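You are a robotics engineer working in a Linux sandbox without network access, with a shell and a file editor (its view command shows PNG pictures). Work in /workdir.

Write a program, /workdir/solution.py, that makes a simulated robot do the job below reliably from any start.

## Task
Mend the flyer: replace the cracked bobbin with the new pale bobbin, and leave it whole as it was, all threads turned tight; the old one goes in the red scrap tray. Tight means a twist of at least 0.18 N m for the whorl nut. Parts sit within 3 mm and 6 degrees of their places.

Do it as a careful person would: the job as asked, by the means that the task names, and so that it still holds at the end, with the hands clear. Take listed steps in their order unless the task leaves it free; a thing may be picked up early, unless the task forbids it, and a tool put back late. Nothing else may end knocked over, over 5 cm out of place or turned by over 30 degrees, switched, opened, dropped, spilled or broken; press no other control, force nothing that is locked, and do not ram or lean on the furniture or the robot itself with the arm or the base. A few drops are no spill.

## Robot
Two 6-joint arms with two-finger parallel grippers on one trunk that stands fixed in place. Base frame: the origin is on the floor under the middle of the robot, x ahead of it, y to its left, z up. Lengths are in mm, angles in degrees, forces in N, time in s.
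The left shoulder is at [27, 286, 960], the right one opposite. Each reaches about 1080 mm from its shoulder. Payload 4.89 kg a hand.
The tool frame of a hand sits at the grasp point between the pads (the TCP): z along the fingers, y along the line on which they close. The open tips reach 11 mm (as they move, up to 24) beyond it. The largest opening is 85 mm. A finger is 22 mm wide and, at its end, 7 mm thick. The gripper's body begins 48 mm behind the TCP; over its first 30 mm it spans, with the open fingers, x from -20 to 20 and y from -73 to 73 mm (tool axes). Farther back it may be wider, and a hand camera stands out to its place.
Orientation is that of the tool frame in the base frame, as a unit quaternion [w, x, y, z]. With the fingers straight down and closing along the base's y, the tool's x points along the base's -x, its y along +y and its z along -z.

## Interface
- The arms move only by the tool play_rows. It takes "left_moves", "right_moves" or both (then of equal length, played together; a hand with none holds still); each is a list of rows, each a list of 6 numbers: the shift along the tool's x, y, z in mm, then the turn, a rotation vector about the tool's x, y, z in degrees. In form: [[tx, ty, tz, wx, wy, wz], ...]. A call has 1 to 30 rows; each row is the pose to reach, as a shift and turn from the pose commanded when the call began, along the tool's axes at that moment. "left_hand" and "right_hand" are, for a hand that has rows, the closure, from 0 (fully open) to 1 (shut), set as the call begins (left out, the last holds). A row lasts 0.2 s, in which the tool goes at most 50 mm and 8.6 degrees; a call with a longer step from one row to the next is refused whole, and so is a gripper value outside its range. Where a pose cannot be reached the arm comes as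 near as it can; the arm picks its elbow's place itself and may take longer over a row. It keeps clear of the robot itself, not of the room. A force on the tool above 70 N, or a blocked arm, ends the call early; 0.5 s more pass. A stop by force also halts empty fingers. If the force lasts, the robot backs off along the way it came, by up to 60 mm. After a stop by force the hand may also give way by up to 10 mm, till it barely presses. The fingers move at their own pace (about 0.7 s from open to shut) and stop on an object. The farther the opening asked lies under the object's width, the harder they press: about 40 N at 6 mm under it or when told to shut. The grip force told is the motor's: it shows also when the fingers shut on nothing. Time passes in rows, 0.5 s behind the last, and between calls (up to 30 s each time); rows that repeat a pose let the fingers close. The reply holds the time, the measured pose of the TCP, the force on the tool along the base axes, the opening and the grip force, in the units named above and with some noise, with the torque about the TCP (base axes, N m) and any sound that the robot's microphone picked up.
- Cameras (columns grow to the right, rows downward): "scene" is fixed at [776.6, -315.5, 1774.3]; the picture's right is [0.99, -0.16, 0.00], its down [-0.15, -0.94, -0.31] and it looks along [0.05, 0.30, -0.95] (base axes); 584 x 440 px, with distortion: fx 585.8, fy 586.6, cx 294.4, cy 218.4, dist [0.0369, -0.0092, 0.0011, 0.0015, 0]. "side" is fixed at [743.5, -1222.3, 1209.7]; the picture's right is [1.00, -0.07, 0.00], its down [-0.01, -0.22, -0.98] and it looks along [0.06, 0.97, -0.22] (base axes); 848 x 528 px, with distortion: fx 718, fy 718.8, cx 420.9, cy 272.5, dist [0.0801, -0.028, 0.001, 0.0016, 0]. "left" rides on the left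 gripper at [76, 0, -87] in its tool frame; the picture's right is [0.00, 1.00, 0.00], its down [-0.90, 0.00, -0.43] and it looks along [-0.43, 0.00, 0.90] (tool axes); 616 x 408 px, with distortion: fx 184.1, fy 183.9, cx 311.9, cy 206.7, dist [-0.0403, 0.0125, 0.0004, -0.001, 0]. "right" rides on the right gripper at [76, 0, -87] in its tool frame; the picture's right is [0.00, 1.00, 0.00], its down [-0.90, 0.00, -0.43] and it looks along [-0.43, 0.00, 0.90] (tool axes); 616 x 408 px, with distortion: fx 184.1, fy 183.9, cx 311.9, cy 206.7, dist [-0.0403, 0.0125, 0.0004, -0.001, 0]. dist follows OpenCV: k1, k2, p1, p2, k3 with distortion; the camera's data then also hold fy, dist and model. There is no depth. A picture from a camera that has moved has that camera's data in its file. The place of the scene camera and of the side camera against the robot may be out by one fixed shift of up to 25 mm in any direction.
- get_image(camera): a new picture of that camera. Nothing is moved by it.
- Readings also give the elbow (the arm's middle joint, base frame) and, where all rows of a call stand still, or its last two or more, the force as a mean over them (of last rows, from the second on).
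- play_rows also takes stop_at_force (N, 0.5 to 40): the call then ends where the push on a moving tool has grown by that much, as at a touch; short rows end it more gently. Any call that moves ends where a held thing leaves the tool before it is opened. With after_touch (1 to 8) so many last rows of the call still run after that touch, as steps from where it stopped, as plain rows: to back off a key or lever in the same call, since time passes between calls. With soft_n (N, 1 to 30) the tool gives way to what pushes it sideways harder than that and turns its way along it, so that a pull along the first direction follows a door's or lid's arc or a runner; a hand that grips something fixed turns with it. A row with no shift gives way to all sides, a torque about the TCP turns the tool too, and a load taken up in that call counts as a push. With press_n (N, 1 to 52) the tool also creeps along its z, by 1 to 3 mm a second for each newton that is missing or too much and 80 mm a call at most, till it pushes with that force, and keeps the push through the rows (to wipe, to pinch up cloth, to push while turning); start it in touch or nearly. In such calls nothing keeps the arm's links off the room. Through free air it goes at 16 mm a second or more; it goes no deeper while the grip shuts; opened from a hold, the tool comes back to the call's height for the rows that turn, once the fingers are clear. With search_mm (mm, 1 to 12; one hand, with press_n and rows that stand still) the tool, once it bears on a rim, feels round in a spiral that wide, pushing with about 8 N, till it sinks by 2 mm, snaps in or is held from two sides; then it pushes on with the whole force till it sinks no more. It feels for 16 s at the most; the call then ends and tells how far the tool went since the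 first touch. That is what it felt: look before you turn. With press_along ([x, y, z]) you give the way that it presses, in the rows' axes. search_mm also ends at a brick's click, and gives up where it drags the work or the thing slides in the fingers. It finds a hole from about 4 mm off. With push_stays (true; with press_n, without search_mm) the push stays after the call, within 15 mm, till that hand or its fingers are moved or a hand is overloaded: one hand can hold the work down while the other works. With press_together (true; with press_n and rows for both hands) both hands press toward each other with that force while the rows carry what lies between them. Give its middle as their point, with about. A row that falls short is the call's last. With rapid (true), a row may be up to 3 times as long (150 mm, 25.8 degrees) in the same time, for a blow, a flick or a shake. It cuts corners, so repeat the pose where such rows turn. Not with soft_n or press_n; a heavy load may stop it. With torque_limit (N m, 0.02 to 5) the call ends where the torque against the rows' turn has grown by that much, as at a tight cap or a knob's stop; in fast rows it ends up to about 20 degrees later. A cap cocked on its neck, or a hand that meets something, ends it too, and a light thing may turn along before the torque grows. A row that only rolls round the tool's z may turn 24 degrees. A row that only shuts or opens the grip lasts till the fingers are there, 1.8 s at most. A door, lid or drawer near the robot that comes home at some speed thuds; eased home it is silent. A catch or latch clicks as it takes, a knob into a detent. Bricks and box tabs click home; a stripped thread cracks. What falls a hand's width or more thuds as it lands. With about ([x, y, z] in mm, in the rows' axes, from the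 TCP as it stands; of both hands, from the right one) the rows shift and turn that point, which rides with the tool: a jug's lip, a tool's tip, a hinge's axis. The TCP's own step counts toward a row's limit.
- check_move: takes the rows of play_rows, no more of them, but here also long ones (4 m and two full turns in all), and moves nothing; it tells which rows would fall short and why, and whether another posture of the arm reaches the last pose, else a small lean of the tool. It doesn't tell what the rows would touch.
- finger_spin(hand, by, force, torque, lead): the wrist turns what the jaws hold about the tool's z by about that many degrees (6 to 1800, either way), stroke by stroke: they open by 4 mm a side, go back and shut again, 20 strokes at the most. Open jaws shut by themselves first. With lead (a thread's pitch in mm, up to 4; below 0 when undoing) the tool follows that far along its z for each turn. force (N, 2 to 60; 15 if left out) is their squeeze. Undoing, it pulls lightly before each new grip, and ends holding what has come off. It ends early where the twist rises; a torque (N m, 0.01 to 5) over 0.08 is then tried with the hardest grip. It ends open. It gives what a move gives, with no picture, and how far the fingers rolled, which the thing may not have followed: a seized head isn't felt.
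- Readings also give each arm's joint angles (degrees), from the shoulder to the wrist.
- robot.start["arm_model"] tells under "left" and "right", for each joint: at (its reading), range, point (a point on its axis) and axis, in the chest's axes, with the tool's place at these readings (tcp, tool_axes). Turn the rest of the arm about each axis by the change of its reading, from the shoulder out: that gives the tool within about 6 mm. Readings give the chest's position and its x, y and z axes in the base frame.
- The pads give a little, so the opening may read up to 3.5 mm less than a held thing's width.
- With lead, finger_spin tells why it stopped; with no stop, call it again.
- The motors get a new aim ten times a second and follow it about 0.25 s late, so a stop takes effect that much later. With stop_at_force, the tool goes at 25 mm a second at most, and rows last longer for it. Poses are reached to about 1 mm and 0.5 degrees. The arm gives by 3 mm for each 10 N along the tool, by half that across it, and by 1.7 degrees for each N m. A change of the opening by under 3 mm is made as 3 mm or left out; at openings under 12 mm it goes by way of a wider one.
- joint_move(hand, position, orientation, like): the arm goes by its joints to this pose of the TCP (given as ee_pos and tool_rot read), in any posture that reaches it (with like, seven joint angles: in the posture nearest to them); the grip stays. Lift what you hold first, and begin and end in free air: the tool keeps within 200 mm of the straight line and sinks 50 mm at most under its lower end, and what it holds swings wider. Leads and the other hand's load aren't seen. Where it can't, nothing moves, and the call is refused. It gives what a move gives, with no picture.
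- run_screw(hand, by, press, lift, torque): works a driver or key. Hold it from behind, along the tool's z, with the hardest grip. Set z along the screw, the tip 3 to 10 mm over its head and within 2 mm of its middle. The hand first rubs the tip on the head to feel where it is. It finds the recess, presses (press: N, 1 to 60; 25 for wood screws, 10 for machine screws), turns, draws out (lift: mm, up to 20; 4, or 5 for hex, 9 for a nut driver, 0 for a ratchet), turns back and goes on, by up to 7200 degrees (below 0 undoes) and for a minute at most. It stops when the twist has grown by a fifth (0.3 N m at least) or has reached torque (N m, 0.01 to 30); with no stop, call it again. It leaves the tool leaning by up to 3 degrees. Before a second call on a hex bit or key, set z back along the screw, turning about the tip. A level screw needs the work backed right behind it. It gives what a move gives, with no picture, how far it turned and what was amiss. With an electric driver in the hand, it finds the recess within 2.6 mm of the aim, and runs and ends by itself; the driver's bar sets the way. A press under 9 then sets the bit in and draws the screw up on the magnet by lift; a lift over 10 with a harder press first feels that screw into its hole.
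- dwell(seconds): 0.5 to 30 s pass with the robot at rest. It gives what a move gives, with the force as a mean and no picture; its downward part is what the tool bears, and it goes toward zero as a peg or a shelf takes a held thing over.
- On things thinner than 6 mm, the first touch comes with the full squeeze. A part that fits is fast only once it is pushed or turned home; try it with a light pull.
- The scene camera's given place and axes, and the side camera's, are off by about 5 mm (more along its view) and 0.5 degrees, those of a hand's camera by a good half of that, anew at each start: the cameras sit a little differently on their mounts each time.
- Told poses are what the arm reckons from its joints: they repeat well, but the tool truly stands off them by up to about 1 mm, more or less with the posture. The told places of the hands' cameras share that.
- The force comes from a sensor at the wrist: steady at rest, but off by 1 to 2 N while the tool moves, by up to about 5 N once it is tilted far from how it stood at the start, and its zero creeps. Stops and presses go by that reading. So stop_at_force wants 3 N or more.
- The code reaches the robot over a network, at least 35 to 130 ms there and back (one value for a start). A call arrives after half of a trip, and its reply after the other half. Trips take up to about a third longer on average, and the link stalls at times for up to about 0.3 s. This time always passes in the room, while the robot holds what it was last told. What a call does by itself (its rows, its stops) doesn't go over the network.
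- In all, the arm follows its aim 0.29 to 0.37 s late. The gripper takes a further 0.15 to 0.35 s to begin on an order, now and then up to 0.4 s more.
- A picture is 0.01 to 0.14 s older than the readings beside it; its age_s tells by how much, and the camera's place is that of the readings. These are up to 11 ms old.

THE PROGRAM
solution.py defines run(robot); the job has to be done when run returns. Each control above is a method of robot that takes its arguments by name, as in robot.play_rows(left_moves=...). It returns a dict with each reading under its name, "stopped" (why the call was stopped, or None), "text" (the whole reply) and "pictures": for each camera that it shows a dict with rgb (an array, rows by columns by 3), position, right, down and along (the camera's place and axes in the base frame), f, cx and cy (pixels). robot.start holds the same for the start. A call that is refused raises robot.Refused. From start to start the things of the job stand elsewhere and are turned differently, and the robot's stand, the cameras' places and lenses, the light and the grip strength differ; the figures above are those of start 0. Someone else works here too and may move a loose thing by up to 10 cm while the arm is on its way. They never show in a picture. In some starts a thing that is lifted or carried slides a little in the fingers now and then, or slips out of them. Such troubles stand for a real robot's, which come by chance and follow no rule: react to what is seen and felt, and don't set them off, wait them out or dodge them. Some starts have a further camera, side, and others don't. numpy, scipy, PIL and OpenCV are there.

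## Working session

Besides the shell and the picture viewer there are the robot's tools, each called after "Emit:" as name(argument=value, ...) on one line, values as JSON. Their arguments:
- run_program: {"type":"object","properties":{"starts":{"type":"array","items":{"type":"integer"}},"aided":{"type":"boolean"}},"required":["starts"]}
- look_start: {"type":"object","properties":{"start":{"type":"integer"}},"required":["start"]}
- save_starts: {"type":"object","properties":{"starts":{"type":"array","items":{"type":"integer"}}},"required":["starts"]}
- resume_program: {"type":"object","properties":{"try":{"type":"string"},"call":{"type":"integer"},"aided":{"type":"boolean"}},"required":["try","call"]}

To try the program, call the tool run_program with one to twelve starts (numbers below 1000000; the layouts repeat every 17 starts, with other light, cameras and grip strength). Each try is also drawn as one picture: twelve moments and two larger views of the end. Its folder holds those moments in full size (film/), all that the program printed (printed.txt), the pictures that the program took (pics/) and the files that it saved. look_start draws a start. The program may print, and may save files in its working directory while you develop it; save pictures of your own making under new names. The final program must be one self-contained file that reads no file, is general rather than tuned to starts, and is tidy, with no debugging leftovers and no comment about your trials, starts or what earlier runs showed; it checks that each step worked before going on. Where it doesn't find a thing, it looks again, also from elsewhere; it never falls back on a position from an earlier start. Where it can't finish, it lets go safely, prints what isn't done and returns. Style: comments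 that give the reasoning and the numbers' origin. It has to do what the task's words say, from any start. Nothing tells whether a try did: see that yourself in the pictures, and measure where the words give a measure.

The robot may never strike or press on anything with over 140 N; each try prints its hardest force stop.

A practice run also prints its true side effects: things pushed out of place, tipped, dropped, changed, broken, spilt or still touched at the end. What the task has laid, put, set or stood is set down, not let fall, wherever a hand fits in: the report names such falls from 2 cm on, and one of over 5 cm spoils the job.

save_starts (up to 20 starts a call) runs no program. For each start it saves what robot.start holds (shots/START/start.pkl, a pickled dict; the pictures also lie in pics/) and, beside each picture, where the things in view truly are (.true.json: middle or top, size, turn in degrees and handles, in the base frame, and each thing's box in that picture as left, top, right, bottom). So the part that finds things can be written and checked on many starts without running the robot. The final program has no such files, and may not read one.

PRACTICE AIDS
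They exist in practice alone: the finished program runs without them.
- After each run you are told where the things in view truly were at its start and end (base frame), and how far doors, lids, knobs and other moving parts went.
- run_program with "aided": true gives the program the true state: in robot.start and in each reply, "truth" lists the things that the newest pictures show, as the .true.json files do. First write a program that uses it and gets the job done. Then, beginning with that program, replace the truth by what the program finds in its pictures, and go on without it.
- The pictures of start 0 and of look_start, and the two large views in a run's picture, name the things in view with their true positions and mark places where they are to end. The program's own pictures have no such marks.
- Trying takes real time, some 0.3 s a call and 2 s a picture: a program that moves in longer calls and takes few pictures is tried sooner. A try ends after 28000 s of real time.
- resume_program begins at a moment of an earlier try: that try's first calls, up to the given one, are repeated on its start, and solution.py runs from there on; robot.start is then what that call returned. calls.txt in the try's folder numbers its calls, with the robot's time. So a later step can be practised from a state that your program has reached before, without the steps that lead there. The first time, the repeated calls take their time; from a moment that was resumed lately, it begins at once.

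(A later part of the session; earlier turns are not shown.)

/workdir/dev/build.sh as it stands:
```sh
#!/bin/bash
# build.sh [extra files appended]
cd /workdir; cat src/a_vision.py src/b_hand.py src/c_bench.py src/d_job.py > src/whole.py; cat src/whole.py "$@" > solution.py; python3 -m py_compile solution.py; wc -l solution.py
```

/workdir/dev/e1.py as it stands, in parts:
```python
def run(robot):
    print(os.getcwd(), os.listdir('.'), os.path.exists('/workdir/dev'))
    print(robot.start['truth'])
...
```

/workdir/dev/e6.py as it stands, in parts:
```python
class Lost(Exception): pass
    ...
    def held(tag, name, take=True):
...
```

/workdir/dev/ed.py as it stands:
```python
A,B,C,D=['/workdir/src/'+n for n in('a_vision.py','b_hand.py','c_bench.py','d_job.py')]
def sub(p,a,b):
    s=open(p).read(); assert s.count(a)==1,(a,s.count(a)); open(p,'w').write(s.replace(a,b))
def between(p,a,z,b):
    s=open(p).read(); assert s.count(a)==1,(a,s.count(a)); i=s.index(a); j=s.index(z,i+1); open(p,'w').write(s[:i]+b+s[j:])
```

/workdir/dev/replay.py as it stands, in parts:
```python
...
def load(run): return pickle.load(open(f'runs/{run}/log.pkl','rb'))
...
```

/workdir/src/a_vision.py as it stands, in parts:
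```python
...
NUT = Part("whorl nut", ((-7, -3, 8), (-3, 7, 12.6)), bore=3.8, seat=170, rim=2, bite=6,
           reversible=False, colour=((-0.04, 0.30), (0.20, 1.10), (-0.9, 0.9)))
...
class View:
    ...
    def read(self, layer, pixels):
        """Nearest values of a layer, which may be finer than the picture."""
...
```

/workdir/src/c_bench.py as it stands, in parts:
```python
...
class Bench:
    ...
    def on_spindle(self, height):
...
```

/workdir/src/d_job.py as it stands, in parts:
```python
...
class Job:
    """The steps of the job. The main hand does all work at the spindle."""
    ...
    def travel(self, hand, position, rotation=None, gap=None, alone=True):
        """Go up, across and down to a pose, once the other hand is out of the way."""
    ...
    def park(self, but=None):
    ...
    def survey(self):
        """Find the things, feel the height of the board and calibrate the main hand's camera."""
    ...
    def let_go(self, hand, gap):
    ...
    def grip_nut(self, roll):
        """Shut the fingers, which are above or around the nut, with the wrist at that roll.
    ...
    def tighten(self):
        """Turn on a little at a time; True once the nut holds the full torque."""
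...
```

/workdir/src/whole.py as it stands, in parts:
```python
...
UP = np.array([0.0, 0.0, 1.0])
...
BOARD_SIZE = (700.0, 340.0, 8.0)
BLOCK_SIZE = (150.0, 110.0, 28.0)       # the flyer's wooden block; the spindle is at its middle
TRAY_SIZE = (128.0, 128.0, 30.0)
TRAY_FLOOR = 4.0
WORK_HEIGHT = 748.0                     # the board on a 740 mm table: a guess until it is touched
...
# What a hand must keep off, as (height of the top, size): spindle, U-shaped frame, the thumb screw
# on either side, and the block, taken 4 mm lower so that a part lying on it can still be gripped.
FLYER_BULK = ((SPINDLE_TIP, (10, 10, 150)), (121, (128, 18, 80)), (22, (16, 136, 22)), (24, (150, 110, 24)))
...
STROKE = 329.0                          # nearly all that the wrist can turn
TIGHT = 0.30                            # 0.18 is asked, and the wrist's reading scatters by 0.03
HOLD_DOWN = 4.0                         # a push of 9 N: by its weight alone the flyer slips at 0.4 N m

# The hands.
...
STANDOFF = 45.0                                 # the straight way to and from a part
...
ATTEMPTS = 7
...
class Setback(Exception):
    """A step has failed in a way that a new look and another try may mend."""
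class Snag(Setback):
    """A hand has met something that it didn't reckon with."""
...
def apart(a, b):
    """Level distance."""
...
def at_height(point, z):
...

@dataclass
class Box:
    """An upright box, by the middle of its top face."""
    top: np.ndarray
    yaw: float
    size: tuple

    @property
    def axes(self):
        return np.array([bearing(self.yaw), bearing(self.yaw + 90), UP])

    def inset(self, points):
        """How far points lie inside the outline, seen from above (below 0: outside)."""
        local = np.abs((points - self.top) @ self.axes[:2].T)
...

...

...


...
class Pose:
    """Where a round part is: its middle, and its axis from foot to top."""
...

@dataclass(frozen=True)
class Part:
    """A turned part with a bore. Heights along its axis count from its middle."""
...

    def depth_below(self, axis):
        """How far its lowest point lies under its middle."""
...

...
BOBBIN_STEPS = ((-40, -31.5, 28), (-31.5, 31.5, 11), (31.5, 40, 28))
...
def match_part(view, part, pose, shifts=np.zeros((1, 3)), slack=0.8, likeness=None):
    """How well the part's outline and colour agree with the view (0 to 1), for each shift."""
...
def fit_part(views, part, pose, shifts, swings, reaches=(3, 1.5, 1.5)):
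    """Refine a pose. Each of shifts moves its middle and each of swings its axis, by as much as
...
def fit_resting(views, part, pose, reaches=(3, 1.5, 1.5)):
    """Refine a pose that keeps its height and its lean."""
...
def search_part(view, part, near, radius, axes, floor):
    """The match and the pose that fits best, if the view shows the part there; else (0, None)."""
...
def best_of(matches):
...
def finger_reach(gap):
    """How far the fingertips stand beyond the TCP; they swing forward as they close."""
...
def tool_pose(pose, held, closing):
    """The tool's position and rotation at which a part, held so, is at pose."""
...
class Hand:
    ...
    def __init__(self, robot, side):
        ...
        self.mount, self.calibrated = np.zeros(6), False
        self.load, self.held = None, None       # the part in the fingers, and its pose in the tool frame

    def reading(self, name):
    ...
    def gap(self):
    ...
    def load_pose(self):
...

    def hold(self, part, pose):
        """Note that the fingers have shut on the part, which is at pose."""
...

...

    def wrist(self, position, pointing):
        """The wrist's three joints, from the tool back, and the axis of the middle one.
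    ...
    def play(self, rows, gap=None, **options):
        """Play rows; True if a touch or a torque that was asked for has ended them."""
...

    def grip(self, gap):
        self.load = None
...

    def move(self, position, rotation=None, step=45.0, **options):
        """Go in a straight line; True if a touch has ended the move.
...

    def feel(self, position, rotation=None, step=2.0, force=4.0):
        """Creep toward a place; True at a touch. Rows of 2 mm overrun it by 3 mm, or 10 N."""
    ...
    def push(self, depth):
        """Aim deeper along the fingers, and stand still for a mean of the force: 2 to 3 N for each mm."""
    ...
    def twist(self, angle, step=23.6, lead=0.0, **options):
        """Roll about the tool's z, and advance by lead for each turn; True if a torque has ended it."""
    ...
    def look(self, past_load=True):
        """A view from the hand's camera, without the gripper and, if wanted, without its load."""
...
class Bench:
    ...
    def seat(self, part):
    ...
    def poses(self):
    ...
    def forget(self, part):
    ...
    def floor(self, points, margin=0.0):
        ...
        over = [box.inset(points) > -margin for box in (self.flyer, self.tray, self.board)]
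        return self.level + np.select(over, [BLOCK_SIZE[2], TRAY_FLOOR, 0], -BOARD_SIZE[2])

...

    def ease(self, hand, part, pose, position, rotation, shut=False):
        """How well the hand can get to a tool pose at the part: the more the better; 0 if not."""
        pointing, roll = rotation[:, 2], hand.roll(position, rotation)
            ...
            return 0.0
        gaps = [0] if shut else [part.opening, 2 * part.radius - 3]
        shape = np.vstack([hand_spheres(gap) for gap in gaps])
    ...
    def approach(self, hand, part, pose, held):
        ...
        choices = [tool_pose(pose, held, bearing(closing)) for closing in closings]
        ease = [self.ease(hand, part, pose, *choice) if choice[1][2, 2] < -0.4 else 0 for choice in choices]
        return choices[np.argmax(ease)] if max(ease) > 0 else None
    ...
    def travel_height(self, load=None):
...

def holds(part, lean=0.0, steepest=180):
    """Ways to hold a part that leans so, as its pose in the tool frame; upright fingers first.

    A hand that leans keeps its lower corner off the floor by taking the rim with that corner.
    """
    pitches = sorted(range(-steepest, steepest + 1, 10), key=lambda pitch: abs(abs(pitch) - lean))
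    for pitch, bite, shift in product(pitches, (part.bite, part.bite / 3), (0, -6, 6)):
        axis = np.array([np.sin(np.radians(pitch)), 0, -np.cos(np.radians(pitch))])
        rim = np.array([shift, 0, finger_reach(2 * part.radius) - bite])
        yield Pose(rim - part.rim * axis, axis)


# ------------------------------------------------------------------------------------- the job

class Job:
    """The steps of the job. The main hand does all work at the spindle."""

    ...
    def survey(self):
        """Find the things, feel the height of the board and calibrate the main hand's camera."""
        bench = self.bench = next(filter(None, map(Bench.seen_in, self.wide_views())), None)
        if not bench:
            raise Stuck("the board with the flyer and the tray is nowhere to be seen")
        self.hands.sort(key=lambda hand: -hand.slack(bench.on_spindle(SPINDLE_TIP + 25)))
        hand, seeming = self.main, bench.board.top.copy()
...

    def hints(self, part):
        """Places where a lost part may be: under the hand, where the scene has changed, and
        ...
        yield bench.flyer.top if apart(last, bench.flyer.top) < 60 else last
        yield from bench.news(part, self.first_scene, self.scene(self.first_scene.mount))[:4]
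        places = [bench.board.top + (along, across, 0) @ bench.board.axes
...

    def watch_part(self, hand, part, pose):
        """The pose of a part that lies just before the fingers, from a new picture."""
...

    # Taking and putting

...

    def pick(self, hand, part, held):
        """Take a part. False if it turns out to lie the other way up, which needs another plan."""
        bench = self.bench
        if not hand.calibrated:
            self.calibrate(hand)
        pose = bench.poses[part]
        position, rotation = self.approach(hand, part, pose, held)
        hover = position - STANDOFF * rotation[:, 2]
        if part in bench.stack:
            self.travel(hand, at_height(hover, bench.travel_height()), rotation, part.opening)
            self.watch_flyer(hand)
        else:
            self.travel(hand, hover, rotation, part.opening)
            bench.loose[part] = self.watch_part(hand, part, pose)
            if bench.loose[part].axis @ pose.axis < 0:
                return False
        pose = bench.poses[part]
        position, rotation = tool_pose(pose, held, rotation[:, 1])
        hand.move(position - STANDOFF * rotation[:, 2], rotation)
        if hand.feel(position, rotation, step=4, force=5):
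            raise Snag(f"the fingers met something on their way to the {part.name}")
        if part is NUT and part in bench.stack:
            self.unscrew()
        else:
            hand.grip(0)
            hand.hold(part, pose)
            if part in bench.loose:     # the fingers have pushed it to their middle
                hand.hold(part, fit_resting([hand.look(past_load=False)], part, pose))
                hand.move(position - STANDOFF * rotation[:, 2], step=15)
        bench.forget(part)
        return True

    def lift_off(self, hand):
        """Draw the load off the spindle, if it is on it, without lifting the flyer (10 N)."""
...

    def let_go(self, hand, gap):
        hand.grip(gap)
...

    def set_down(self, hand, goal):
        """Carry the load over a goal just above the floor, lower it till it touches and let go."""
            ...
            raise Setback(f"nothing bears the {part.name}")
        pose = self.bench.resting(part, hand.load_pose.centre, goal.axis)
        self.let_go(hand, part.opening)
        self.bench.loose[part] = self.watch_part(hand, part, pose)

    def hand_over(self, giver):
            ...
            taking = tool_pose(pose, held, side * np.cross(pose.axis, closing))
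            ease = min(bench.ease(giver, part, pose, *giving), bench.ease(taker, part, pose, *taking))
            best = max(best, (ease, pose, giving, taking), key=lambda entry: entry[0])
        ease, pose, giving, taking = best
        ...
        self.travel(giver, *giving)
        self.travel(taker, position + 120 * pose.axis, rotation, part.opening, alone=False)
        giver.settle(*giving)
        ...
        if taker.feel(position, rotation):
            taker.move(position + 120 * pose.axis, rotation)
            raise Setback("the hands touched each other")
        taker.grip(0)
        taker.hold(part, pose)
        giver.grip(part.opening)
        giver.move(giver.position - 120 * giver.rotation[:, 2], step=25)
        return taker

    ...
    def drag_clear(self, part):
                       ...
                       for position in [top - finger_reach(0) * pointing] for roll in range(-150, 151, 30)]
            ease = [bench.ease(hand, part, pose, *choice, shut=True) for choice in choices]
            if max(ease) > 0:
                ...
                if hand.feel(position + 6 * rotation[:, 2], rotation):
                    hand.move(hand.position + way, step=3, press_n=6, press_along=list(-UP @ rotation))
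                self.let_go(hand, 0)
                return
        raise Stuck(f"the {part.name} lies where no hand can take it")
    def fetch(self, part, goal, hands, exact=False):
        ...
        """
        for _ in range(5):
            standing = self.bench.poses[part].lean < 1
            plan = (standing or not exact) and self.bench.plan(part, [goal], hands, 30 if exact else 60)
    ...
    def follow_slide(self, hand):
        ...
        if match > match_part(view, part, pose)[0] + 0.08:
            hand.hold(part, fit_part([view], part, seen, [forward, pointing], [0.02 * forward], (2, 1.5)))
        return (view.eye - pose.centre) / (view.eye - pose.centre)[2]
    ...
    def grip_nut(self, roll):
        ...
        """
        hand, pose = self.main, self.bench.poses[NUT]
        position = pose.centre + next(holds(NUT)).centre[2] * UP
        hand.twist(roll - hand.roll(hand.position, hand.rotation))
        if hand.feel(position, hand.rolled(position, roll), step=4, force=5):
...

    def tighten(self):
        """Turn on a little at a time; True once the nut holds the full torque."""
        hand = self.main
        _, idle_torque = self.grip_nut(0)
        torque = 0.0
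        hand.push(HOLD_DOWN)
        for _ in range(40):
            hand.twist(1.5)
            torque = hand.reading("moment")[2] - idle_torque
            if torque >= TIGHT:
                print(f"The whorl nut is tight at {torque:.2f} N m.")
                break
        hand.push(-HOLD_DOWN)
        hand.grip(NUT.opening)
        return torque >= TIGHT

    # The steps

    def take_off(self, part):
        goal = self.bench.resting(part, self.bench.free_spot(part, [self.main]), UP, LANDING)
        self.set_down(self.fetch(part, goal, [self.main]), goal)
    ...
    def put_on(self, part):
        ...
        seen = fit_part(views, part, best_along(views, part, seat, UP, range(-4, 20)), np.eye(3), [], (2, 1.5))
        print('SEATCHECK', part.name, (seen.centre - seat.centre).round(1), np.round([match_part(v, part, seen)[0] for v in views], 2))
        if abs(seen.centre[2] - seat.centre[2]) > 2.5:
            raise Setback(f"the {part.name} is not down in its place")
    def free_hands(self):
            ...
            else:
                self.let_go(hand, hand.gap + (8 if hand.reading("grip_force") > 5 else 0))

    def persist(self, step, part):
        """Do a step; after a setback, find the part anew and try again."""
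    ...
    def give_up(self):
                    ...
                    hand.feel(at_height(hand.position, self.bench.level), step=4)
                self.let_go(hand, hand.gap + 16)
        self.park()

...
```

```bash
cd /workdir && cat dev/replay.py dev/plans.py dev/t_watch.py; df -h /workdir | tail -1; du -sh runs
```

```text
import sys, pickle, time; sys.path[:0]=['src','dev']
import numpy as np, cv2
from whole import *
np.set_printoptions(suppress=True, precision=2, linewidth=200)
PARTS={p.name:p for p in (NUT,WHORL,SPACER,OLD_BOBBIN,NEW_BOBBIN)}
def load(run): return pickle.load(open(f'runs/{run}/log.pkl','rb'))
def mk(e):
    v=View(e['pic'],e['mount'])
    if e['p'] is not None:
        for piece in gripper_pieces(e['gap']): v.mask(e['p']+piece@e['R'].T)
    return v
def bench_of(e): return Bench(*[Box(t.copy(),y,s) for t,y,s in e['bench']])
def draw(v,part,pose,half=30,size=270,txt='',at=None):
    c=v.project(pose.centre if at is None else at); k=size/(2*half)
    im=cv2.resize(cv2.getRectSubPix(np.ascontiguousarray(v.picture['rgb']),(2*half,2*half),tuple(map(float,c))),(size,size),interpolation=cv2.INTER_CUBIC)
    if pose is not None:
        p,t=part.outline(pose,v.eye); p=p[~part.hides(pose,p,v.eye)]
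        for q in (v.project(p)-c+half)*k-0.5: cv2.circle(im,tuple(int(x) for x in q.round()),1,(255,0,0),-1)
    cv2.putText(im,txt,(2,12),0,.45,(255,255,0),1); return im
def sheet(ims,cols,out):
    ims=list(ims)
    while len(ims)%cols: ims.append(ims[0]*0)
    cv2.imwrite(out,np.vstack([np.hstack(ims[i:i+cols]) for i in range(0,len(ims),cols)])[:,:,::-1])
import sys; sys.path[:0]=['dev']
from replay import *
import glob,json
def setup(s):
    class R: pass
    R.start=pickle.load(open(f'shots/{s}/start.pkl','rb'))
    T={}
    for f in glob.glob(f'shots/{s}/pics/*.true.json'):
        t=json.load(open(f)); T.update({x['name']:x for x in (t['things'] if isinstance(t,dict) else t)})
    bd=Bench.seen_in(View(R.start['pictures']['scene'])); bd=dict(centre=bd.board.top+T['whorl nut']['centre']-bd.flyer.top,yaw=bd.board.yaw)
    b=Bench(Box(at_height(bd['centre'],748),bd['yaw'],BOARD_SIZE),Box(at_height(T['whorl nut']['centre'],776),T['spinning flyer']['yaw'],BLOCK_SIZE),Box(at_height(T['red scrap tray']['top'],778),T['red scrap tray']['yaw'],TRAY_SIZE))
    b.loose[NEW_BOBBIN]=Pose(np.array(T['pale bobbin']['centre']),UP)
    job=Job(R); job.bench=b; job.hands.sort(key=lambda h:-h.slack(b.on_spindle(202)))
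    return job,b
def pitch(plan): return plan and plan[0].side[0]+str(round(np.degrees(np.arctan2(plan[1].axis[0],-plan[1].axis[2]))))
if __name__=='__main__':
  for s in range(17):
    job,b=setup(s); m=job.main; out=[]; t0=time.time()
    for part in (NUT,WHORL,SPACER):
        spot=b.free_spot(part,[m]); out.append(pitch(b.plan(part,[b.resting(part,spot,UP,LANDING)],[m],60))); b.forget(part); b.loose[part]=b.resting(part,spot)
    g=b.resting(OLD_BOBBIN,b.tray.top,UP,LANDING); out.append(pitch(b.plan(OLD_BOBBIN,[g],job.hands,60))); b.forget(OLD_BOBBIN); b.loose[OLD_BOBBIN]=b.resting(OLD_BOBBIN,b.tray.top)
    ly=[]
    for part in (NEW_BOBBIN,SPACER,WHORL,NUT):
        out.append(pitch(b.plan(part,[b.seat(part)],[m],30)))
        spot=b.free_spot(part,job.hands)
        if part in (NEW_BOBBIN,NUT):
          for a in (0,60,120,180,240,300):
            b.loose[part]=b.resting(part,spot,bearing(a)); ly.append(pitch(b.plan(part,[b.resting(part,spot,UP,LANDING)],job.hands,70)))
        b.forget(part); b.stack[part]=part.seat
    ho=[]
    for giver,taker in (job.hands,job.hands[::-1]):
        part=WHORL; held=next(holds(part)); gh=next(holds(part,180)); best=0
        for heading, spin, side in product(range(30, 151, 10), range(0, 360, 45), (-1, 1)):
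            pose = Pose(MEETING, bearing(heading * taker.sign)); closing = Rotation.from_rotvec(spin * pose.axis, degrees=True).apply(UP)
            best=max(best,min(b.ease(giver, part, pose, *tool_pose(pose, gh, closing)), b.ease(taker, part, pose, *tool_pose(pose, held, side * np.cross(pose.axis, closing)))))
        ho.append(round(best))
    print(s,*out,'|',*ly,'|',ho,round(time.time()-t0),flush=True)
import sys; sys.path[:0]=['dev']
from replay import *
import re
ims=[]
for run in sys.argv[1:]:
    L=load(run); lines=open(f'runs/{run}/out.txt').read().split('\n'); k=0; pose=None
    for i,l in enumerate(lines):
        if '] find[' in l and '-> Pose' in l:
            m=re.search(r'-> Pose\(\[([^\]]*)\],\[([^\]]*)\]',l); pose=Pose(np.array(m.group(1).split(),float),unit(np.array(m.group(2).split(),float)))
        if l.startswith('   . '): n=int(l.split()[1])
        if 'not where it was' in l and k<3:
            k+=1; part=[p for nm,p in PARTS.items() if nm in l][0]; e=[x for x in L if x['n']==n+1][0]; v=mk(e); t=e['truth'][part.name]
            p=Pose(np.array(t['centre']),UP if t['tilt'] in (0,180) else pose.axis); p=fit_resting([v],part,p)
            sk=v.read(v.tint,v.project(part.skin(p,v.eye))); pts,tg=part.outline(p,v.eye); sh=~part.hides(p,pts,v.eye)
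            print(run,n+1,part.name,t['centre'],t['tilt'],'match',match_part(v,part,p),'edge',v.edge_match(pts[sh],tg[sh],np.zeros((1,3)),.8),'tint',np.median(sk,0))
            ims.append(draw(v,part,p,half=100,size=400,txt=f'{run} {n+1}'))
sheet(ims,3,'/tmp/a.png')
/dev/vda        252G  7.0G   75G   9% /
5.3G	runs
```

```bash
cd /workdir && cat > dev/s_tight.py <<'EOF'
def _scenario(P):
    global TIGHT, HOLD_DOWN
    job = Job(P); job.survey(); hand = job.main; b = job.bench
    def breakaway(n=22):
        _, idle = job.grip_nut(0); hand.push(5); M = []; m0 = hand.reading('moment')[2] - idle
        for i in range(n): hand.twist(-1.5); M.append(int(round(100 * (hand.reading('moment')[2] - idle))))
        print('BREAKAWAY', round(m0, 2), M); hand.twist(-30); hand.push(-5); hand.grip(NUT.opening)
    job.travel(hand, b.on_spindle(215), gap=NUT.opening)
    breakaway()
    for TIGHT, HOLD_DOWN in ((0.30, 4), (0.38, 5), (0.38, 5), (0.48, 7), (0.60, 9)):
        _, idle = job.grip_nut(-60); hand.twist(200, 6, torque_limit=0.12); hand.grip(NUT.opening)
        _, idle = job.grip_nut(0); hand.push(HOLD_DOWN); M = [int(round(100 * (hand.reading('moment')[2] - idle)))]; F = hand.reading('contact_force')
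        for i in range(60):
            hand.twist(1.5); M.append(int(round(100 * (hand.reading('moment')[2] - idle))))
            if M[-1] >= 100 * TIGHT: break
        F2 = hand.reading('contact_force'); hand.push(-HOLD_DOWN); m = hand.reading('moment')[2] - idle; hand.grip(NUT.opening)
        print('TIGHTEN', TIGHT, F, F2, M, 'after', round(m, 2), 'open', round(hand.reading('moment')[2] - idle, 2))
        hand.look(); print('FLYER', P.T['spinning flyer']['yaw'], P.T['whorl nut'])
        if TIGHT < 0.6: breakaway()
    job.let_go(hand, 50); job.park()
EOF
dev/build.sh dev/harness.py dev/s_tight.py
```

```text
1588 solution.py
```

Emit:
run_program(starts=[17,22,31], aided=true)

```text
start 17: the program ran to its end; ended at 425 s after 386 calls; force stops 0; side effects: none; picture: runs/018_start17/film.png
truly, at the start (base frame, mm): spinning flyer middle [764.0, -48.0, 836.0], turned -45.0 degrees; pale bobbin middle [856.0, 84.0, 788.0], turned 9.0 degrees; nylon spacer middle [768.0, -43.0, 888.0], turned -45.0 degrees; grooved whorl middle [768.0, -43.0, 902.0], turned -45.0 degrees; whorl nut middle [768.0, -43.0, 918.0], turned -45.0 degrees; cracked bobbin middle [768.0, -43.0, 844.0], turned -45.0 degrees; red scrap tray top [953.0, -110.0, 752.0], turned -137.0 degrees
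truly, at the end (base frame, mm): spinning flyer middle [763.0, -47.0, 836.0], turned -48.0 degrees; pale bobbin middle [856.0, 84.0, 788.0], turned 9.0 degrees; nylon spacer middle [768.0, -43.0, 888.0], turned -48.0 degrees; grooved whorl middle [767.0, -43.0, 902.0], turned -49.0 degrees; whorl nut middle [768.0, -43.0, 918.0], turned -59.0 degrees; cracked bobbin middle [768.0, -43.0, 844.0], turned -48.0 degrees; red scrap tray top [954.0, -110.0, 752.0], turned -137.0 degrees

start 22: the program ran to its end; ended at 353 s after 348 calls; force stops 0; side effects: none; picture: runs/018_start22/film.png
truly, at the start (base frame, mm): spinning flyer middle [836.0, 161.0, 836.0], turned -47.0 degrees; pale bobbin middle [628.0, 354.0, 788.0], turned -19.0 degrees; nylon spacer middle [841.0, 165.0, 888.0], turned -47.0 degrees; grooved whorl middle [841.0, 165.0, 902.0], turned -47.0 degrees; whorl nut middle [841.0, 165.0, 918.0], turned -47.0 degrees; cracked bobbin middle [841.0, 165.0, 844.0], turned -47.0 degrees; red scrap tray top [968.0, -13.0, 752.0], turned -136.0 degrees
truly, at the end (base frame, mm): spinning flyer middle [836.0, 162.0, 836.0], turned -50.0 degrees; pale bobbin middle [629.0, 354.0, 788.0], turned -19.0 degrees; nylon spacer middle [840.0, 166.0, 888.0], turned -50.0 degrees; grooved whorl middle [840.0, 166.0, 902.0], turned -49.0 degrees; whorl nut middle [841.0, 166.0, 918.0], turned -61.0 degrees; cracked bobbin middle [840.0, 166.0, 844.0], turned -50.0 degrees; red scrap tray top [968.0, -13.0, 752.0], turned -136.0 degrees

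start 31: the program ran to its end; ended at 399 s after 368 calls; force stops 0; side effects: none; picture: runs/018_start31/film.png
truly, at the start (base frame, mm): spinning flyer middle [726.0, 4.0, 836.0], turned -23.0 degrees; pale bobbin middle [606.0, 237.0, 788.0], turned 135.0 degrees; nylon spacer middle [728.0, 10.0, 888.0], turned -23.0 degrees; grooved whorl middle [728.0, 10.0, 902.0], turned -23.0 degrees; whorl nut middle [728.0, 10.0, 918.0], turned -23.0 degrees; cracked bobbin middle [728.0, 10.0, 844.0], turned -23.0 degrees; red scrap tray top [871.0, -117.0, 752.0], turned -136.0 degrees; blue work board middle [668.0, 20.0, 744.0], turned -46.0 degrees; scrap tray middle [871.0, -117.0, 763.0], turned -46.0 degrees
truly, at the end (base frame, mm): spinning flyer middle [726.0, 6.0, 836.0], turned -25.0 degrees; pale bobbin middle [607.0, 237.0, 788.0], turned 135.0 degrees; nylon spacer middle [728.0, 12.0, 888.0], turned -25.0 degrees; grooved whorl middle [728.0, 12.0, 902.0], turned -25.0 degrees; whorl nut middle [728.0, 12.0, 918.0], turned -36.0 degrees; cracked bobbin middle [728.0, 12.0, 844.0], turned -25.0 degrees; red scrap tray top [872.0, -117.0, 752.0], turned -136.0 degrees
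```

```bash
cd /workdir && for d in runs/018*; do echo == $d; grep -v '^   \.\|^\[' $d/out.txt | sed 's/, / /g' | cut -c1-260; done
```

```text
== runs/018_start17
BREAKAWAY 0.01 [-7 -6 -1 -8 -15 -24 -25 -23 -20 -18 -15 -11 -13 -13 -9 -6 -4 -3 -4 -4 -4 -3]
TIGHTEN 0.3 [-1.3  2.   7. ] [-0.5 -0.5  5.9] [-7 17 21 17 16 19 16 16 12 12 11 5 7 6 1 7 13 22 17 29 30] after 0.13 open -0.02
FLYER -46.0 {'name': 'whorl nut' 'centre': [769.0 -44.0 918.0] 'size': [27.0 25.0 14.0] 'yaw': -46.0 'tilt': 0 'foot_top_z': [911.0 925.0]}
BREAKAWAY 0.02 [-7 -2 -1 -14 -21 -23 -24 -23 -21 -17 -16 -15 -11 -11 -9 -6 -7 -6 -5 -4 -3 -4]
TIGHTEN 0.38 [-0.4 -1.   8.1] [2.6 0.  4.1] [1 18 19 20 22 15 15 17 16 12 11 9 8 3 -2 4 14 20 18 31 32 32 36 37 37 39] after 0.0 open -0.02
FLYER -46.0 {'name': 'whorl nut' 'centre': [768.0 -44.0 918.0] 'size': [27.0 25.0 14.0] 'yaw': -52.0 'tilt': 0 'foot_top_z': [911.0 925.0]}
BREAKAWAY 0.02 [-22 -27 -33 -33 -28 -23 -28 -22 -23 -19 -15 -12 -13 -11 -7 -9 -5 -5 -3 -2 -3 -2]
TIGHTEN 0.38 [-0.8 -1.   8.7] [-0.1 -3.8  5.5] [2 20 24 23 23 20 21 19 18 15 16 12 12 6 4 9 15 21 25 26 27 22 34 31 35 40] after 0.18 open 0.0
FLYER -46.0 {'name': 'whorl nut' 'centre': [768.0 -44.0 918.0] 'size': [27.0 25.0 14.0] 'yaw': -52.0 'tilt': 0 'foot_top_z': [911.0 925.0]}
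BREAKAWAY 0.01 [-22 -26 -35 -30 -29 -26 -21 -18 -21 -18 -15 -15 -14 -9 -10 -7 -6 -1 -6 -6 -4 -3]
TIGHTEN 0.48 [-0.8 -2.2 10.7] [ 0.  -2.   7.1] [2 21 13 24 22 19 19 13 10 7 8 11 7 -5 7 14 14 26 28 40 29 35 40 41 47 41 47 49] after 0.09 open 0.02
FLYER -47.0 {'name': 'whorl nut' 'centre': [767.0 -44.0 918.0] 'size': [27.0 25.0 14.0] 'yaw': -55.0 'tilt': 0 'foot_top_z': [911.0 925.0]}
BREAKAWAY 0.0 [-31 -35 -20 -27 -28 -19 -22 -19 -17 -18 -10 -8 -11 -10 -8 -4 -1 -3 -1 -2 -3 -1]
TIGHTEN 0.6 [-1.8 -2.9 16.4] [-0.3 -2.8 10.1] [-3 11 13 7 6 3 8 4 15 17 10 10 9 -3 17 26 26 25 29 17 40 47 34 23 47 46 54 56 51 52 46 38 37 37 36 20 28 31 29 27 24 22 18 21 14 13 11 9 20 17 24 26 41 45 41 58 38 43 41 38 37] after 0.12 open -0.02
FLYER -48.0 {'name': 'whorl nut' 'centre': [768.0 -43.0 918.0] 'size': [27.0 25.0 14.0] 'yaw': -59.0 'tilt': 0 'foot_top_z': [911.0 925.0]}
cpu 8 calls 386 pics 11 clock 425.2
== runs/018_start22
BREAKAWAY -0.04 [-25 -23 -22 -18 -13 -13 -11 -9 -8 -6 -7 -2 -2 -1 -2 -3 -3 -2 0 -4 -1 -3]
TIGHTEN 0.3 [-1.   0.3  6.6] [-0.3 -0.6  7.3] [6 17 24 23 23 30] after 0.25 open 0.03
FLYER -47.0 {'name': 'whorl nut' 'centre': [840.0 165.0 918.0] 'size': [27.0 25.0 14.0] 'yaw': -46.0 'tilt': 0 'foot_top_z': [911.0 925.0]}
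BREAKAWAY -0.06 [-21 -22 -23 -14 -15 -16 -10 -11 -10 -5 -3 -2 -3 -3 -3 -2 -5 -2 -1 -3 -2 -1]
TIGHTEN 0.38 [-1.9 -0.1 10.7] [-0.2 -0.2  9.5] [10 20 25 26 26 31 23 37 38] after 0.28 open 0.03
FLYER -47.0 {'name': 'whorl nut' 'centre': [841.0 165.0 918.0] 'size': [27.0 25.0 14.0] 'yaw': -51.0 'tilt': 0 'foot_top_z': [911.0 925.0]}
BREAKAWAY -0.05 [-33 -30 -28 -24 -21 -19 -17 -14 -13 -10 -10 -7 -4 -5 -3 -4 -4 -4 -2 -3 -4 -4]
TIGHTEN 0.38 [-1.2 -0.4  8.5] [-2.1  0.2  7.8] [9 18 22 21 24 27 29 31 23 36 39] after 0.28 open 0.03
FLYER -47.0 {'name': 'whorl nut' 'centre': [841.0 165.0 918.0] 'size': [27.0 25.0 14.0] 'yaw': -51.0 'tilt': 0 'foot_top_z': [911.0 925.0]}
BREAKAWAY -0.04 [-29 -29 -26 -23 -20 -17 -16 -15 -14 -10 -6 -5 -4 -3 -4 -3 -4 -3 -1 -2 0 -2]
TIGHTEN 0.48 [-1.6  0.2 12.2] [2.1 0.1 6.7] [4 16 15 22 23 25 29 22 33 32 30 31 24 25 19 13 14 15 15 19 14 11 9 -8 4 7 8 13 29 37 33 35 41 41 45 47 49] after 0.03 open 0.02
FLYER -49.0 {'name': 'whorl nut' 'centre': [840.0 164.0 918.0] 'size': [27.0 25.0 14.0] 'yaw': -59.0 'tilt': 0 'foot_top_z': [911.0 925.0]}
BREAKAWAY -0.04 [-28 -27 -23 -22 -22 -19 -15 -15 -7 -10 -6 -3 3 -6 -16 -25 -38 -38 -39 -37 -34 -32]
TIGHTEN 0.6 [-5.1 -2.  15. ] [-4.5 -2.8  9.2] [12 19 20 25 27 29 26 34 32 37 39 34 30 18 18 25 33 34 33 38 25 24 23 17 19 15 7 3 3 8 12 23 35 42 45 47 52 51 54 44 42 43 40 41 36 33 32 22 26 27 18 19 15 12 12 9 3 11 16 26 37] after -0.01 open -0.01
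FLYER -50.0 {'name': 'whorl nut' 'centre': [841.0 166.0 918.0] 'size': [27.0 25.0 14.0] 'yaw': -61.0 'tilt': 0 'foot_top_z': [911.0 925.0]}
cpu 8 calls 348 pics 11 clock 352.5
== runs/018_start31
BREAKAWAY -0.01 [-24 -23 -22 -19 -19 -16 -11 -9 -10 -9 -6 -6 -6 -5 -4 -6 -4 -6 -4 -3 -6 -4]
TIGHTEN 0.3 [-1.7  0.   6.9] [-1.8 -0.1  7.6] [7 23 26 29 32] after 0.2 open -0.02
FLYER -23.0 {'name': 'whorl nut' 'centre': [728.0 10.0 918.0] 'size': [27.0 25.0 14.0] 'yaw': -23.0 'tilt': 0 'foot_top_z': [911.0 925.0]}
BREAKAWAY -0.05 [-18 -22 -25 -22 -5 -17 -14 -12 -12 -9 -8 -7 -7 -4 -7 -4 -5 -4 -3 -4 -6 -5]
TIGHTEN 0.38 [-1.2  1.3  9.1] [ 1.  -2.   3.8] [2 18 17 20 21 27 30 31 29 30 25 25 14 25 22 20 18 12 12 9 9 4 0 -8 4 10 15 21 31 37 34 41] after 0.03 open -0.01
FLYER -24.0 {'name': 'whorl nut' 'centre': [728.0 11.0 918.0] 'size': [27.0 25.0 14.0] 'yaw': -30.0 'tilt': 0 'foot_top_z': [911.0 925.0]}
BREAKAWAY -0.04 [-33 -31 -29 -20 -27 -26 -24 -22 -18 -18 -14 -13 -11 -6 2 1 2 -6 -13 -20 -29 -31]
TIGHTEN 0.38 [-0.4 -1.9  9. ] [-1.3  0.2  9.7] [3 23 25 32 31 35 36 36 37 43] after 0.3 open 0.0
FLYER -23.0 {'name': 'whorl nut' 'centre': [728.0 11.0 918.0] 'size': [27.0 25.0 14.0] 'yaw': -31.0 'tilt': 0 'foot_top_z': [911.0 925.0]}
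BREAKAWAY 0.0 [-29 -27 -27 -27 -25 -24 -23 -17 -12 -12 -11 -5 0 -1 -3 3 -5 -10 -16 -17 -7 -28]
TIGHTEN 0.48 [-1.3 -2.2 15.4] [-2.4 -0.5  8.6] [11 25 25 29 26 34 31 37 37 37 34 31 30 26 25 19 17 14 17 15 10 14 15 14 11 8 2 6 12 26 32 41 43 45 50] after 0.09 open 0.0
FLYER -24.0 {'name': 'whorl nut' 'centre': [728.0 11.0 918.0] 'size': [27.0 25.0 14.0] 'yaw': -33.0 'tilt': 0 'foot_top_z': [911.0 925.0]}
BREAKAWAY -0.03 [-29 -31 -29 -29 -28 -23 -24 -19 -16 -15 -13 -10 -7 -2 -2 -11 -20 -28 -35 -35 -35 -30]
TIGHTEN 0.6 [-3.2  0.3 16.1] [-1.4 -2.7 11.4] [6 17 21 24 23 27 26 31 26 21 9 15 22 26 28 23 25 18 20 16 14 12 7 10 7 11 22 26 33 38 37 39 41 42 47 49 49 42 40 35 34 36 36 29 28 25 24 19 21 17 9 10 9 8 2 6 17 25 34 37 48] after 0.03 open -0.04
FLYER -25.0 {'name': 'whorl nut' 'centre': [728.0 12.0 918.0] 'size': [27.0 25.0 14.0] 'yaw': -36.0 'tilt': 0 'foot_top_z': [911.0 925.0]}
cpu 8 calls 368 pics 11 clock 399.4
```

```bash
cd /workdir && cat > /tmp/y.py <<'EOF'
import pickle,glob,re
for d in sorted(glob.glob('runs/01[016]_*')):
    try: L=pickle.load(open(d+'/log.pkl','rb'))
    except Exception as e: continue
    t=L[-1]['truth']; txt=open(d+'/out.txt').read()
    g=[float(x) for x in re.findall(r'twist<tighten.*gap[0-9.]+/([0-9.]+)',txt)]
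    if not g or 'whorl nut' not in t: continue
    print(d[5:],L[-1]['tag'],t['whorl nut']['centre'][2],(t['whorl nut']['yaw']-t['spinning flyer']['yaw']+180)%360-180,'grip',max(g),len(g),re.findall(r'tight at ([0-9.]+)',txt))
EOF
python3 /tmp/y.py; ls runs/016_start22; tail -c 1500 runs/016_start22/printed.txt; grep -h BREAK runs/017*/out.txt
```

```text
010_start18 look_around<put_on<<module> 918.0 -36.0 grip 43.1 1 ['0.30']
010_start19 look_around<put_on<<module> 918.0 -81.0 grip 41.2 9 ['0.30']
010_start20 look_around<put_on<<module> 918.0 -48.0 grip 35.7 9 ['0.36']
010_start21 look_around<put_on<<module> 918.0 -46.0 grip 31.2 27 ['0.30']
010_start23 look_around<put_on<<module> 918.0 -65.0 grip 43.0 6 ['0.32']
010_start24 look_around<put_on<<module> 918.0 -47.0 grip 40.1 4 ['0.31']
010_start26 look_around<put_on<<module> 918.0 -42.0 grip 39.3 5 ['0.31']
010_start27 look_around<put_on<<module> 918.0 -27.0 grip 38.4 11 ['0.32']
010_start28 look_around<put_on<<module> 918.0 -50.0 grip 35.0 2 ['0.32']
010_start29 look_around<put_on<<module> 918.0 -50.0 grip 33.0 6 ['0.33']
010_start30 look_around<put_on<<module> 918.0 -20.0 grip 36.4 5 ['0.30']
011_start19 look_around<put_on<<module> 918.0 -91.0 grip 41.3 10 ['0.32']
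011_start20 look_around<put_on<<module> 918.0 -97.0 grip 35.4 55 ['0.30']
011_start21 look_around<put_on<<module> 918.0 -145.0 grip 31.4 11 ['0.30']
011_start28 look_around<put_on<<module> 918.0 -126.0 grip 35.1 11 ['0.32']
016_start22 look_around<put_on<<module> 918.0 84.0 grip 38.5 18 ['0.32']
016_start31 look_around<put_on<<module> 918.0 82.0 grip 34.1 1 ['0.30']
016_start32 look_around<put_on<<module> 918.0 97.0 grip 29.7 1 ['0.35']
016_start33 look_around<put_on<<module> 918.0 89.0 grip 36.2 19 ['0.33']
016_start34 look_around<put_on<<module> 918.0 112.0 grip 42.2 17 ['0.32']
016_start35 look_around<put_on<<module> 918.0 109.0 grip 39.9 2 ['0.31']
016_start36 look_around<put_on<<module> 918.0 117.0 grip 42.6 16 ['0.31']
016_start37 look_around<put_on<<module> 918.0 99.0 grip 43.3 7 ['0.34']
016_start38 look_around<put_on<<module> 918.0 121.0 grip 35.3 12 ['0.34']
calls.txt
film
film.png
log.pkl
out.txt
pics
printed.txt
solution.py
BREAKAWAY [-0.18, -0.2, -0.14, -0.16, -0.13, -0.13, -0.1, -0.11, -0.07, -0.08, -0.02, -0.02, -0.14, -0.2, -0.2, -0.16]
BREAKAWAY [-0.22, -0.27, -0.26, -0.25, -0.25, -0.24, -0.24, -0.21, -0.21, -0.2, -0.16, -0.16, -0.15, -0.14, -0.13, -0.12]
BREAKAWAY [-0.28, -0.25, -0.25, -0.21, -0.2, -0.18, -0.15, -0.13, -0.08, -0.08, -0.08, -0.04, -0.04, -0.05, -0.04, -0.06]
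```

```bash
cd /workdir && cp -r src /tmp/src_018 && cat > /tmp/e.py <<'EOF'
import sys; sys.path.insert(0,'/workdir/dev')
from ed import *
# 1 tightness
sub(A,'''TIGHT = 0.30                            # 0.18 is asked, and the wrist's reading scatters by 0.03
HOLD_DOWN = 4.0                         # a push of 9 N: by its weight alone the flyer slips at 0.4 N m
''','''TIGHT = 0.30                            # 0.18 is asked; the nut keeps four fifths, and readings scatter by 0.03
TIGHTER = 0.37                          # the aim, unless weak fingers slip over the nut's corners before
HOLD_DOWN = 4.5                         # a push of 9 N: by its weight alone the flyer slips at 0.4 N m
''')
between(D,'    def tighten(self):','    # The steps','''    def tighten(self):
        """Turn on a little at a time; True if the nut has borne the full torque.

        The fingers slip round till they lie on two of the nut's ten flats, so 60 degrees are allowed.
        """
        hand = self.main
        _, idle_torque = self.grip_nut(0)
        torque = 0.0
        hand.push(HOLD_DOWN)
        for _ in range(40):
            hand.twist(1.5)
            torque = max(torque, hand.reading("moment")[2] - idle_torque)
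            if torque >= TIGHTER:
                break
        hand.push(-HOLD_DOWN)
        hand.release()
        print(f"The whorl nut is turned on with {torque:.2f} N m.")
        return torque >= TIGHT

''')
sub(D,'''        print('SEATCHECK', part.name, (seen.centre - seat.centre).round(1), np.round([match_part(v, part, seen)[0] for v in views], 2))
''','')
# 5 block top
sub(A,'''BLOCK_SIZE = (150.0, 110.0, 28.0)       # the flyer's wooden block; the spindle is at its middle
''','''BLOCK_SIZE = (150.0, 110.0, 28.0)       # the flyer's wooden block; the spindle is at its middle
BLOCK_TOP = 30.0                        # 2 mm above its rounded edges
''')
sub(A,'taken 4 mm lower so','taken 6 mm lower so')
sub(C,'[BLOCK_SIZE[2], TRAY_FLOOR, 0]','[BLOCK_TOP, TRAY_FLOOR, 0]')
# 6 holds with a width
sub(A,'''@dataclass(frozen=True)
class Part:''','''@dataclass
class Hold(Pose):
    """How a part sits in the fingers: its pose in the tool frame, and its width between them."""
    width: float

    @property
    def opening(self):
        """The gap with which the fingers come and go: 8 mm clear on either side."""
        return self.width + 16


@dataclass(frozen=True)
class Part:''')
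between(A,'''    @property
    def opening(self):
        """The gap with which the fingers come and go: 8 mm clear on either side."""
        return 2 * self.radius''','    def depth_below','')
sub(B,'''# the part in the fingers, and its pose in the tool frame''','''# the part in the fingers, and the hold on it''')
between(B,'    def hold(self, part, pose):','    def wrist(self','''    def note_load(self, pose):
        self.held = Hold((pose.centre - self.position) @ self.rotation, pose.axis @ self.rotation,
                         self.held.width)

    def check_load(self):
        part = self.load
        if part and (abs(self.gap - self.held.width) > 5 or self.reading("grip_force") < 5
                     or "left the tool" in (self.reply["stopped"] or "")):
            self.load = None
            raise Setback(f"the {part.name} is not in the fingers")

''')
between(B,'    def grip(self, gap):','    def move(self','''    def grip(self, part, pose, held):
        """Shut the fingers on a part, which is at pose."""
        self.play([np.zeros(6)], gap=0)
        self.load, self.held = part, held
        self.note_load(pose)
        self.check_load()

    def release(self):
        self.load = None
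        self.play([np.zeros(6)], gap=max(self.held.opening, self.gap + 8))

''')
sub(C,'def ease(self, hand, part, pose, position, rotation, shut=False):\n        """How well the hand can get to a tool pose at the part: the more the better; 0 if not."""',
      'def ease(self, hand, part, pose, held, position, rotation):\n        """How well the hand can get to a tool pose at the part: the more the better; 0 if not.\n\n        Without a hold, the fingers are shut.\n        """')
sub(C,'gaps = [0] if shut else [part.opening, 2 * part.radius - 3]','gaps = [held.opening, held.width - 3] if held else [0]')
sub(C,'ease = [self.ease(hand, part, pose, *choice) if choice[1][2, 2] < -0.4 else 0 for choice in choices]',
      'ease = [self.ease(hand, part, pose, held, position, rotation) if rotation[2, 2] < -0.4 else 0\n                for position, rotation in choices]')
s=open(C).read(); i=s.index('def holds(part')
open(C,'w').write(s[:i]+'''def holds(part, lean=0.0, steepest=180):
    """Ways to hold a part that leans so; those with upright fingers first.

    A hand that leans keeps its lower corner off the floor by taking the rim with that corner.
    A bobbin that has rolled against something leaves no room at its rim, but at its barrel.
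    """
    def hold(pitch, height, radius, bite, shift=0):
        axis = np.array([np.sin(np.radians(pitch)), 0, -np.cos(np.radians(pitch))])
        return Hold((shift, 0, finger_reach(2 * radius) - bite) - height * axis, axis, 2 * radius)

    pitches = sorted(range(-steepest, steepest + 1, 10), key=lambda pitch: abs(abs(pitch) - lean))
    for pitch, bite, shift in product(pitches, (part.bite, part.bite / 3), (0, -3, 3, -6, 6)):
        yield hold(pitch, part.rim, part.radius, bite, shift)
    if part.steps is BOBBIN_STEPS:
        yield from (hold(pitch, 0, part.steps[1][2], 9) for pitch in pitches if 70 <= abs(pitch) <= 110)
''')
# job: watching
between(D,'    def hints(self, part):','        yield from bench.news','''    def hints(self, part, last):
        """Places where a lost part may be: where it was last, where the scene has changed, and
        wherever else something looks like it."""
        bench = self.bench
        yield bench.flyer.top if apart(last, bench.flyer.top) < 60 else last
''')
sub(D,'''        bench = self.bench
        bench.forget(part)
        for near in self.hints(part):''','''        bench = self.bench
        last = bench.poses[part].centre if part in bench.poses else self.out[-1].position
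        bench.forget(part)
        for near in self.hints(part, last):''')
between(D,'    def watch_part(self, hand, part, pose):','    # Taking and putting','''    def watch_part(self, hand, part):
        """Note anew the pose of a loose part just before the fingers; False if it has left that place.

        In shade or behind another part, one picture may not show it. Then it is looked for from all
        sides, and the hand comes back if it was there after all.
        """
        bench, view, pose = self.bench, hand.look(), self.bench.loose[part]
        ways_up = [pose.axis] if part.reversible else [pose.axis, -pose.axis]
        _, seen = best_of(search_part(view, part, pose.centre, 30, [axis],
                                      lambda _, axis=axis: pose.centre[2] - part.depth_below(axis))
                          for axis in ways_up)
        if seen and seen.axis @ pose.axis > 0:
            bench.loose[part] = seen
            return True
        posture = hand.position, hand.rotation, hand.gap
        self.locate(part)
        seen = bench.poses[part]
        alike = abs(seen.axis @ pose.axis) if part.reversible else seen.axis @ pose.axis
        if alike < 0.98 or np.linalg.norm(seen.centre - pose.centre) > 5:
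            return False
        bench.loose[part] = Pose(seen.centre, pose.axis)
        self.travel(hand, *posture)
        return True

''')
between(D,'    def pick(self, hand, part, held):','    def lift_off','''    def pick(self, hand, part, held):
        """Take a part. False if it turns out to lie otherwise, which needs another plan."""
        bench = self.bench
        if not hand.calibrated:
            self.calibrate(hand)
        position, rotation = self.approach(hand, part, bench.poses[part], held)
        hover = position - STANDOFF * rotation[:, 2]
        if part in bench.stack:
            self.travel(hand, at_height(hover, bench.travel_height()), rotation, held.opening)
            self.watch_flyer(hand)
        else:
            self.travel(hand, hover, rotation, held.opening)
            if not self.watch_part(hand, part):
                return False
        pose = bench.poses[part]
        position, rotation = tool_pose(pose, held, rotation[:, 1])
        hand.move(position - STANDOFF * rotation[:, 2], rotation)
        if hand.feel(position, rotation, step=4, force=5):
            raise Snag(f"the fingers met something on their way to the {part.name}")
        if part is NUT and part in bench.stack:
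            self.unscrew()
        else:
            hand.grip(part, pose, held)
            if part in bench.loose:     # the fingers have pushed it to their middle
                hand.note_load(fit_resting([hand.look(past_load=False)], part, pose))
                hand.move(position - STANDOFF * rotation[:, 2], step=15)
        bench.forget(part)
        return True

''')
between(D,'    def let_go(self, hand, gap):','    def set_down','')
sub(B,'''    def feel(self, position''','''    def back_off(self, distance=STANDOFF):
        self.move(self.position - distance * self.rotation[:, 2], step=15)

    def feel(self, position''')
sub(D,'''                hand.move(position - STANDOFF * rotation[:, 2], step=15)
''','''                hand.back_off()
''')
sub(D,'''        pose = self.bench.resting(part, hand.load_pose.centre, goal.axis)
        self.let_go(hand, part.opening)
        self.bench.loose[part] = self.watch_part(hand, part, pose)
''','''        self.bench.loose[part] = self.bench.resting(part, hand.load_pose.centre, goal.axis)
        hand.release()
        hand.back_off()
        if not self.watch_part(hand, part):
            raise Setback(f"the {part.name} has not stayed where it was put")
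''')
sub(D,'''            ease = min(bench.ease(giver, part, pose, *giving), bench.ease(taker, part, pose, *taking))
''','''            ease = min(bench.ease(giver, part, pose, giver.held, *giving),
                       bench.ease(taker, part, pose, held, *taking))
''')
sub(D,'rotation, part.opening, alone=False)','rotation, held.opening, alone=False)')
sub(D,'''            taker.move(position + 120 * pose.axis, rotation)
            raise Setback("the hands touched each other")
        taker.grip(0)
        taker.hold(part, pose)
        giver.grip(part.opening)
        giver.move(giver.position - 120 * giver.rotation[:, 2], step=25)
''','''            taker.back_off(120)
            raise Setback("the hands touched each other")
        taker.grip(part, pose, held)
        giver.release()
        giver.back_off(120)
''')
sub(D,'bench.ease(hand, part, pose, *choice, shut=True)','bench.ease(hand, part, pose, None, *choice)')
sub(D,'''                    hand.move(hand.position + way, step=3, press_n=6, press_along=list(-UP @ rotation))
                self.let_go(hand, 0)
''','''                    rows = np.outer(np.arange(1, 13) / 12, [*way @ rotation, 0, 0, 0])
                    hand.play(rows, press_n=6, press_along=list(-UP @ rotation))
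                hand.back_off()
''')
sub(D,'hand.hold(part, fit_part([view]','hand.note_load(fit_part([view]')
sub(D,'''                self.let_go(hand, part.opening)
                return
''','''                hand.release()
                hand.back_off()
                return
''')
sub(D,'''        hand, pose = self.main, self.bench.poses[NUT]
        position = pose.centre + next(holds(NUT)).centre[2] * UP
''','''        hand, pose, held = self.main, self.bench.poses[NUT], next(holds(NUT))
        position = pose.centre + held.centre[2] * UP
''')
sub(D,'''        hand.grip(0)
        hand.hold(NUT, pose)
''','''        hand.grip(NUT, pose, held)
''')
s=open(D).read(); assert s.count('hand.grip(NUT.opening)')==2; open(D,'w').write(s.replace('hand.grip(NUT.opening)','hand.release()'))
sub(D,'''            else:
                self.let_go(hand, hand.gap + (8 if hand.reading("grip_force") > 5 else 0))
''','''            elif len(self.out) > 1 or hand.position[2] < self.bench.travel_height() - 3:
                if hand.held and hand.reading("grip_force") > 5:
                    hand.release()
                hand.back_off()
''')
sub(D,'''                self.let_go(hand, hand.gap + 16)
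''','''                hand.release()
                hand.back_off()
''')
sub(D,'for _ in range(5):\n            standing','for _ in range(ATTEMPTS):\n            standing')
EOF
python3 /tmp/e.py && dev/build.sh && grep -n 'let_go\|part.opening\|\.hold(\|\.grip(' src/whole.py dev/s_*.py dev/plans.py dev/harness.py
```

```text
1533 solution.py
src/whole.py:1174:            hand.grip(part, pose, held)
src/whole.py:1236:        taker.grip(part, pose, held)
src/whole.py:1382:        hand.grip(NUT, pose, held)
dev/s_drop.py:31:        print('BREAKAWAY', M); hand.push(-4); job.let_go(hand, 50)
dev/s_tight.py:7:        print('BREAKAWAY', round(m0, 2), M); hand.twist(-30); hand.push(-5); hand.grip(NUT.opening)
dev/s_tight.py:11:        _, idle = job.grip_nut(-60); hand.twist(200, 6, torque_limit=0.12); hand.grip(NUT.opening)
dev/s_tight.py:16:        F2 = hand.reading('contact_force'); hand.push(-HOLD_DOWN); m = hand.reading('moment')[2] - idle; hand.grip(NUT.opening)
dev/s_tight.py:20:    job.let_go(hand, 50); job.park()
```

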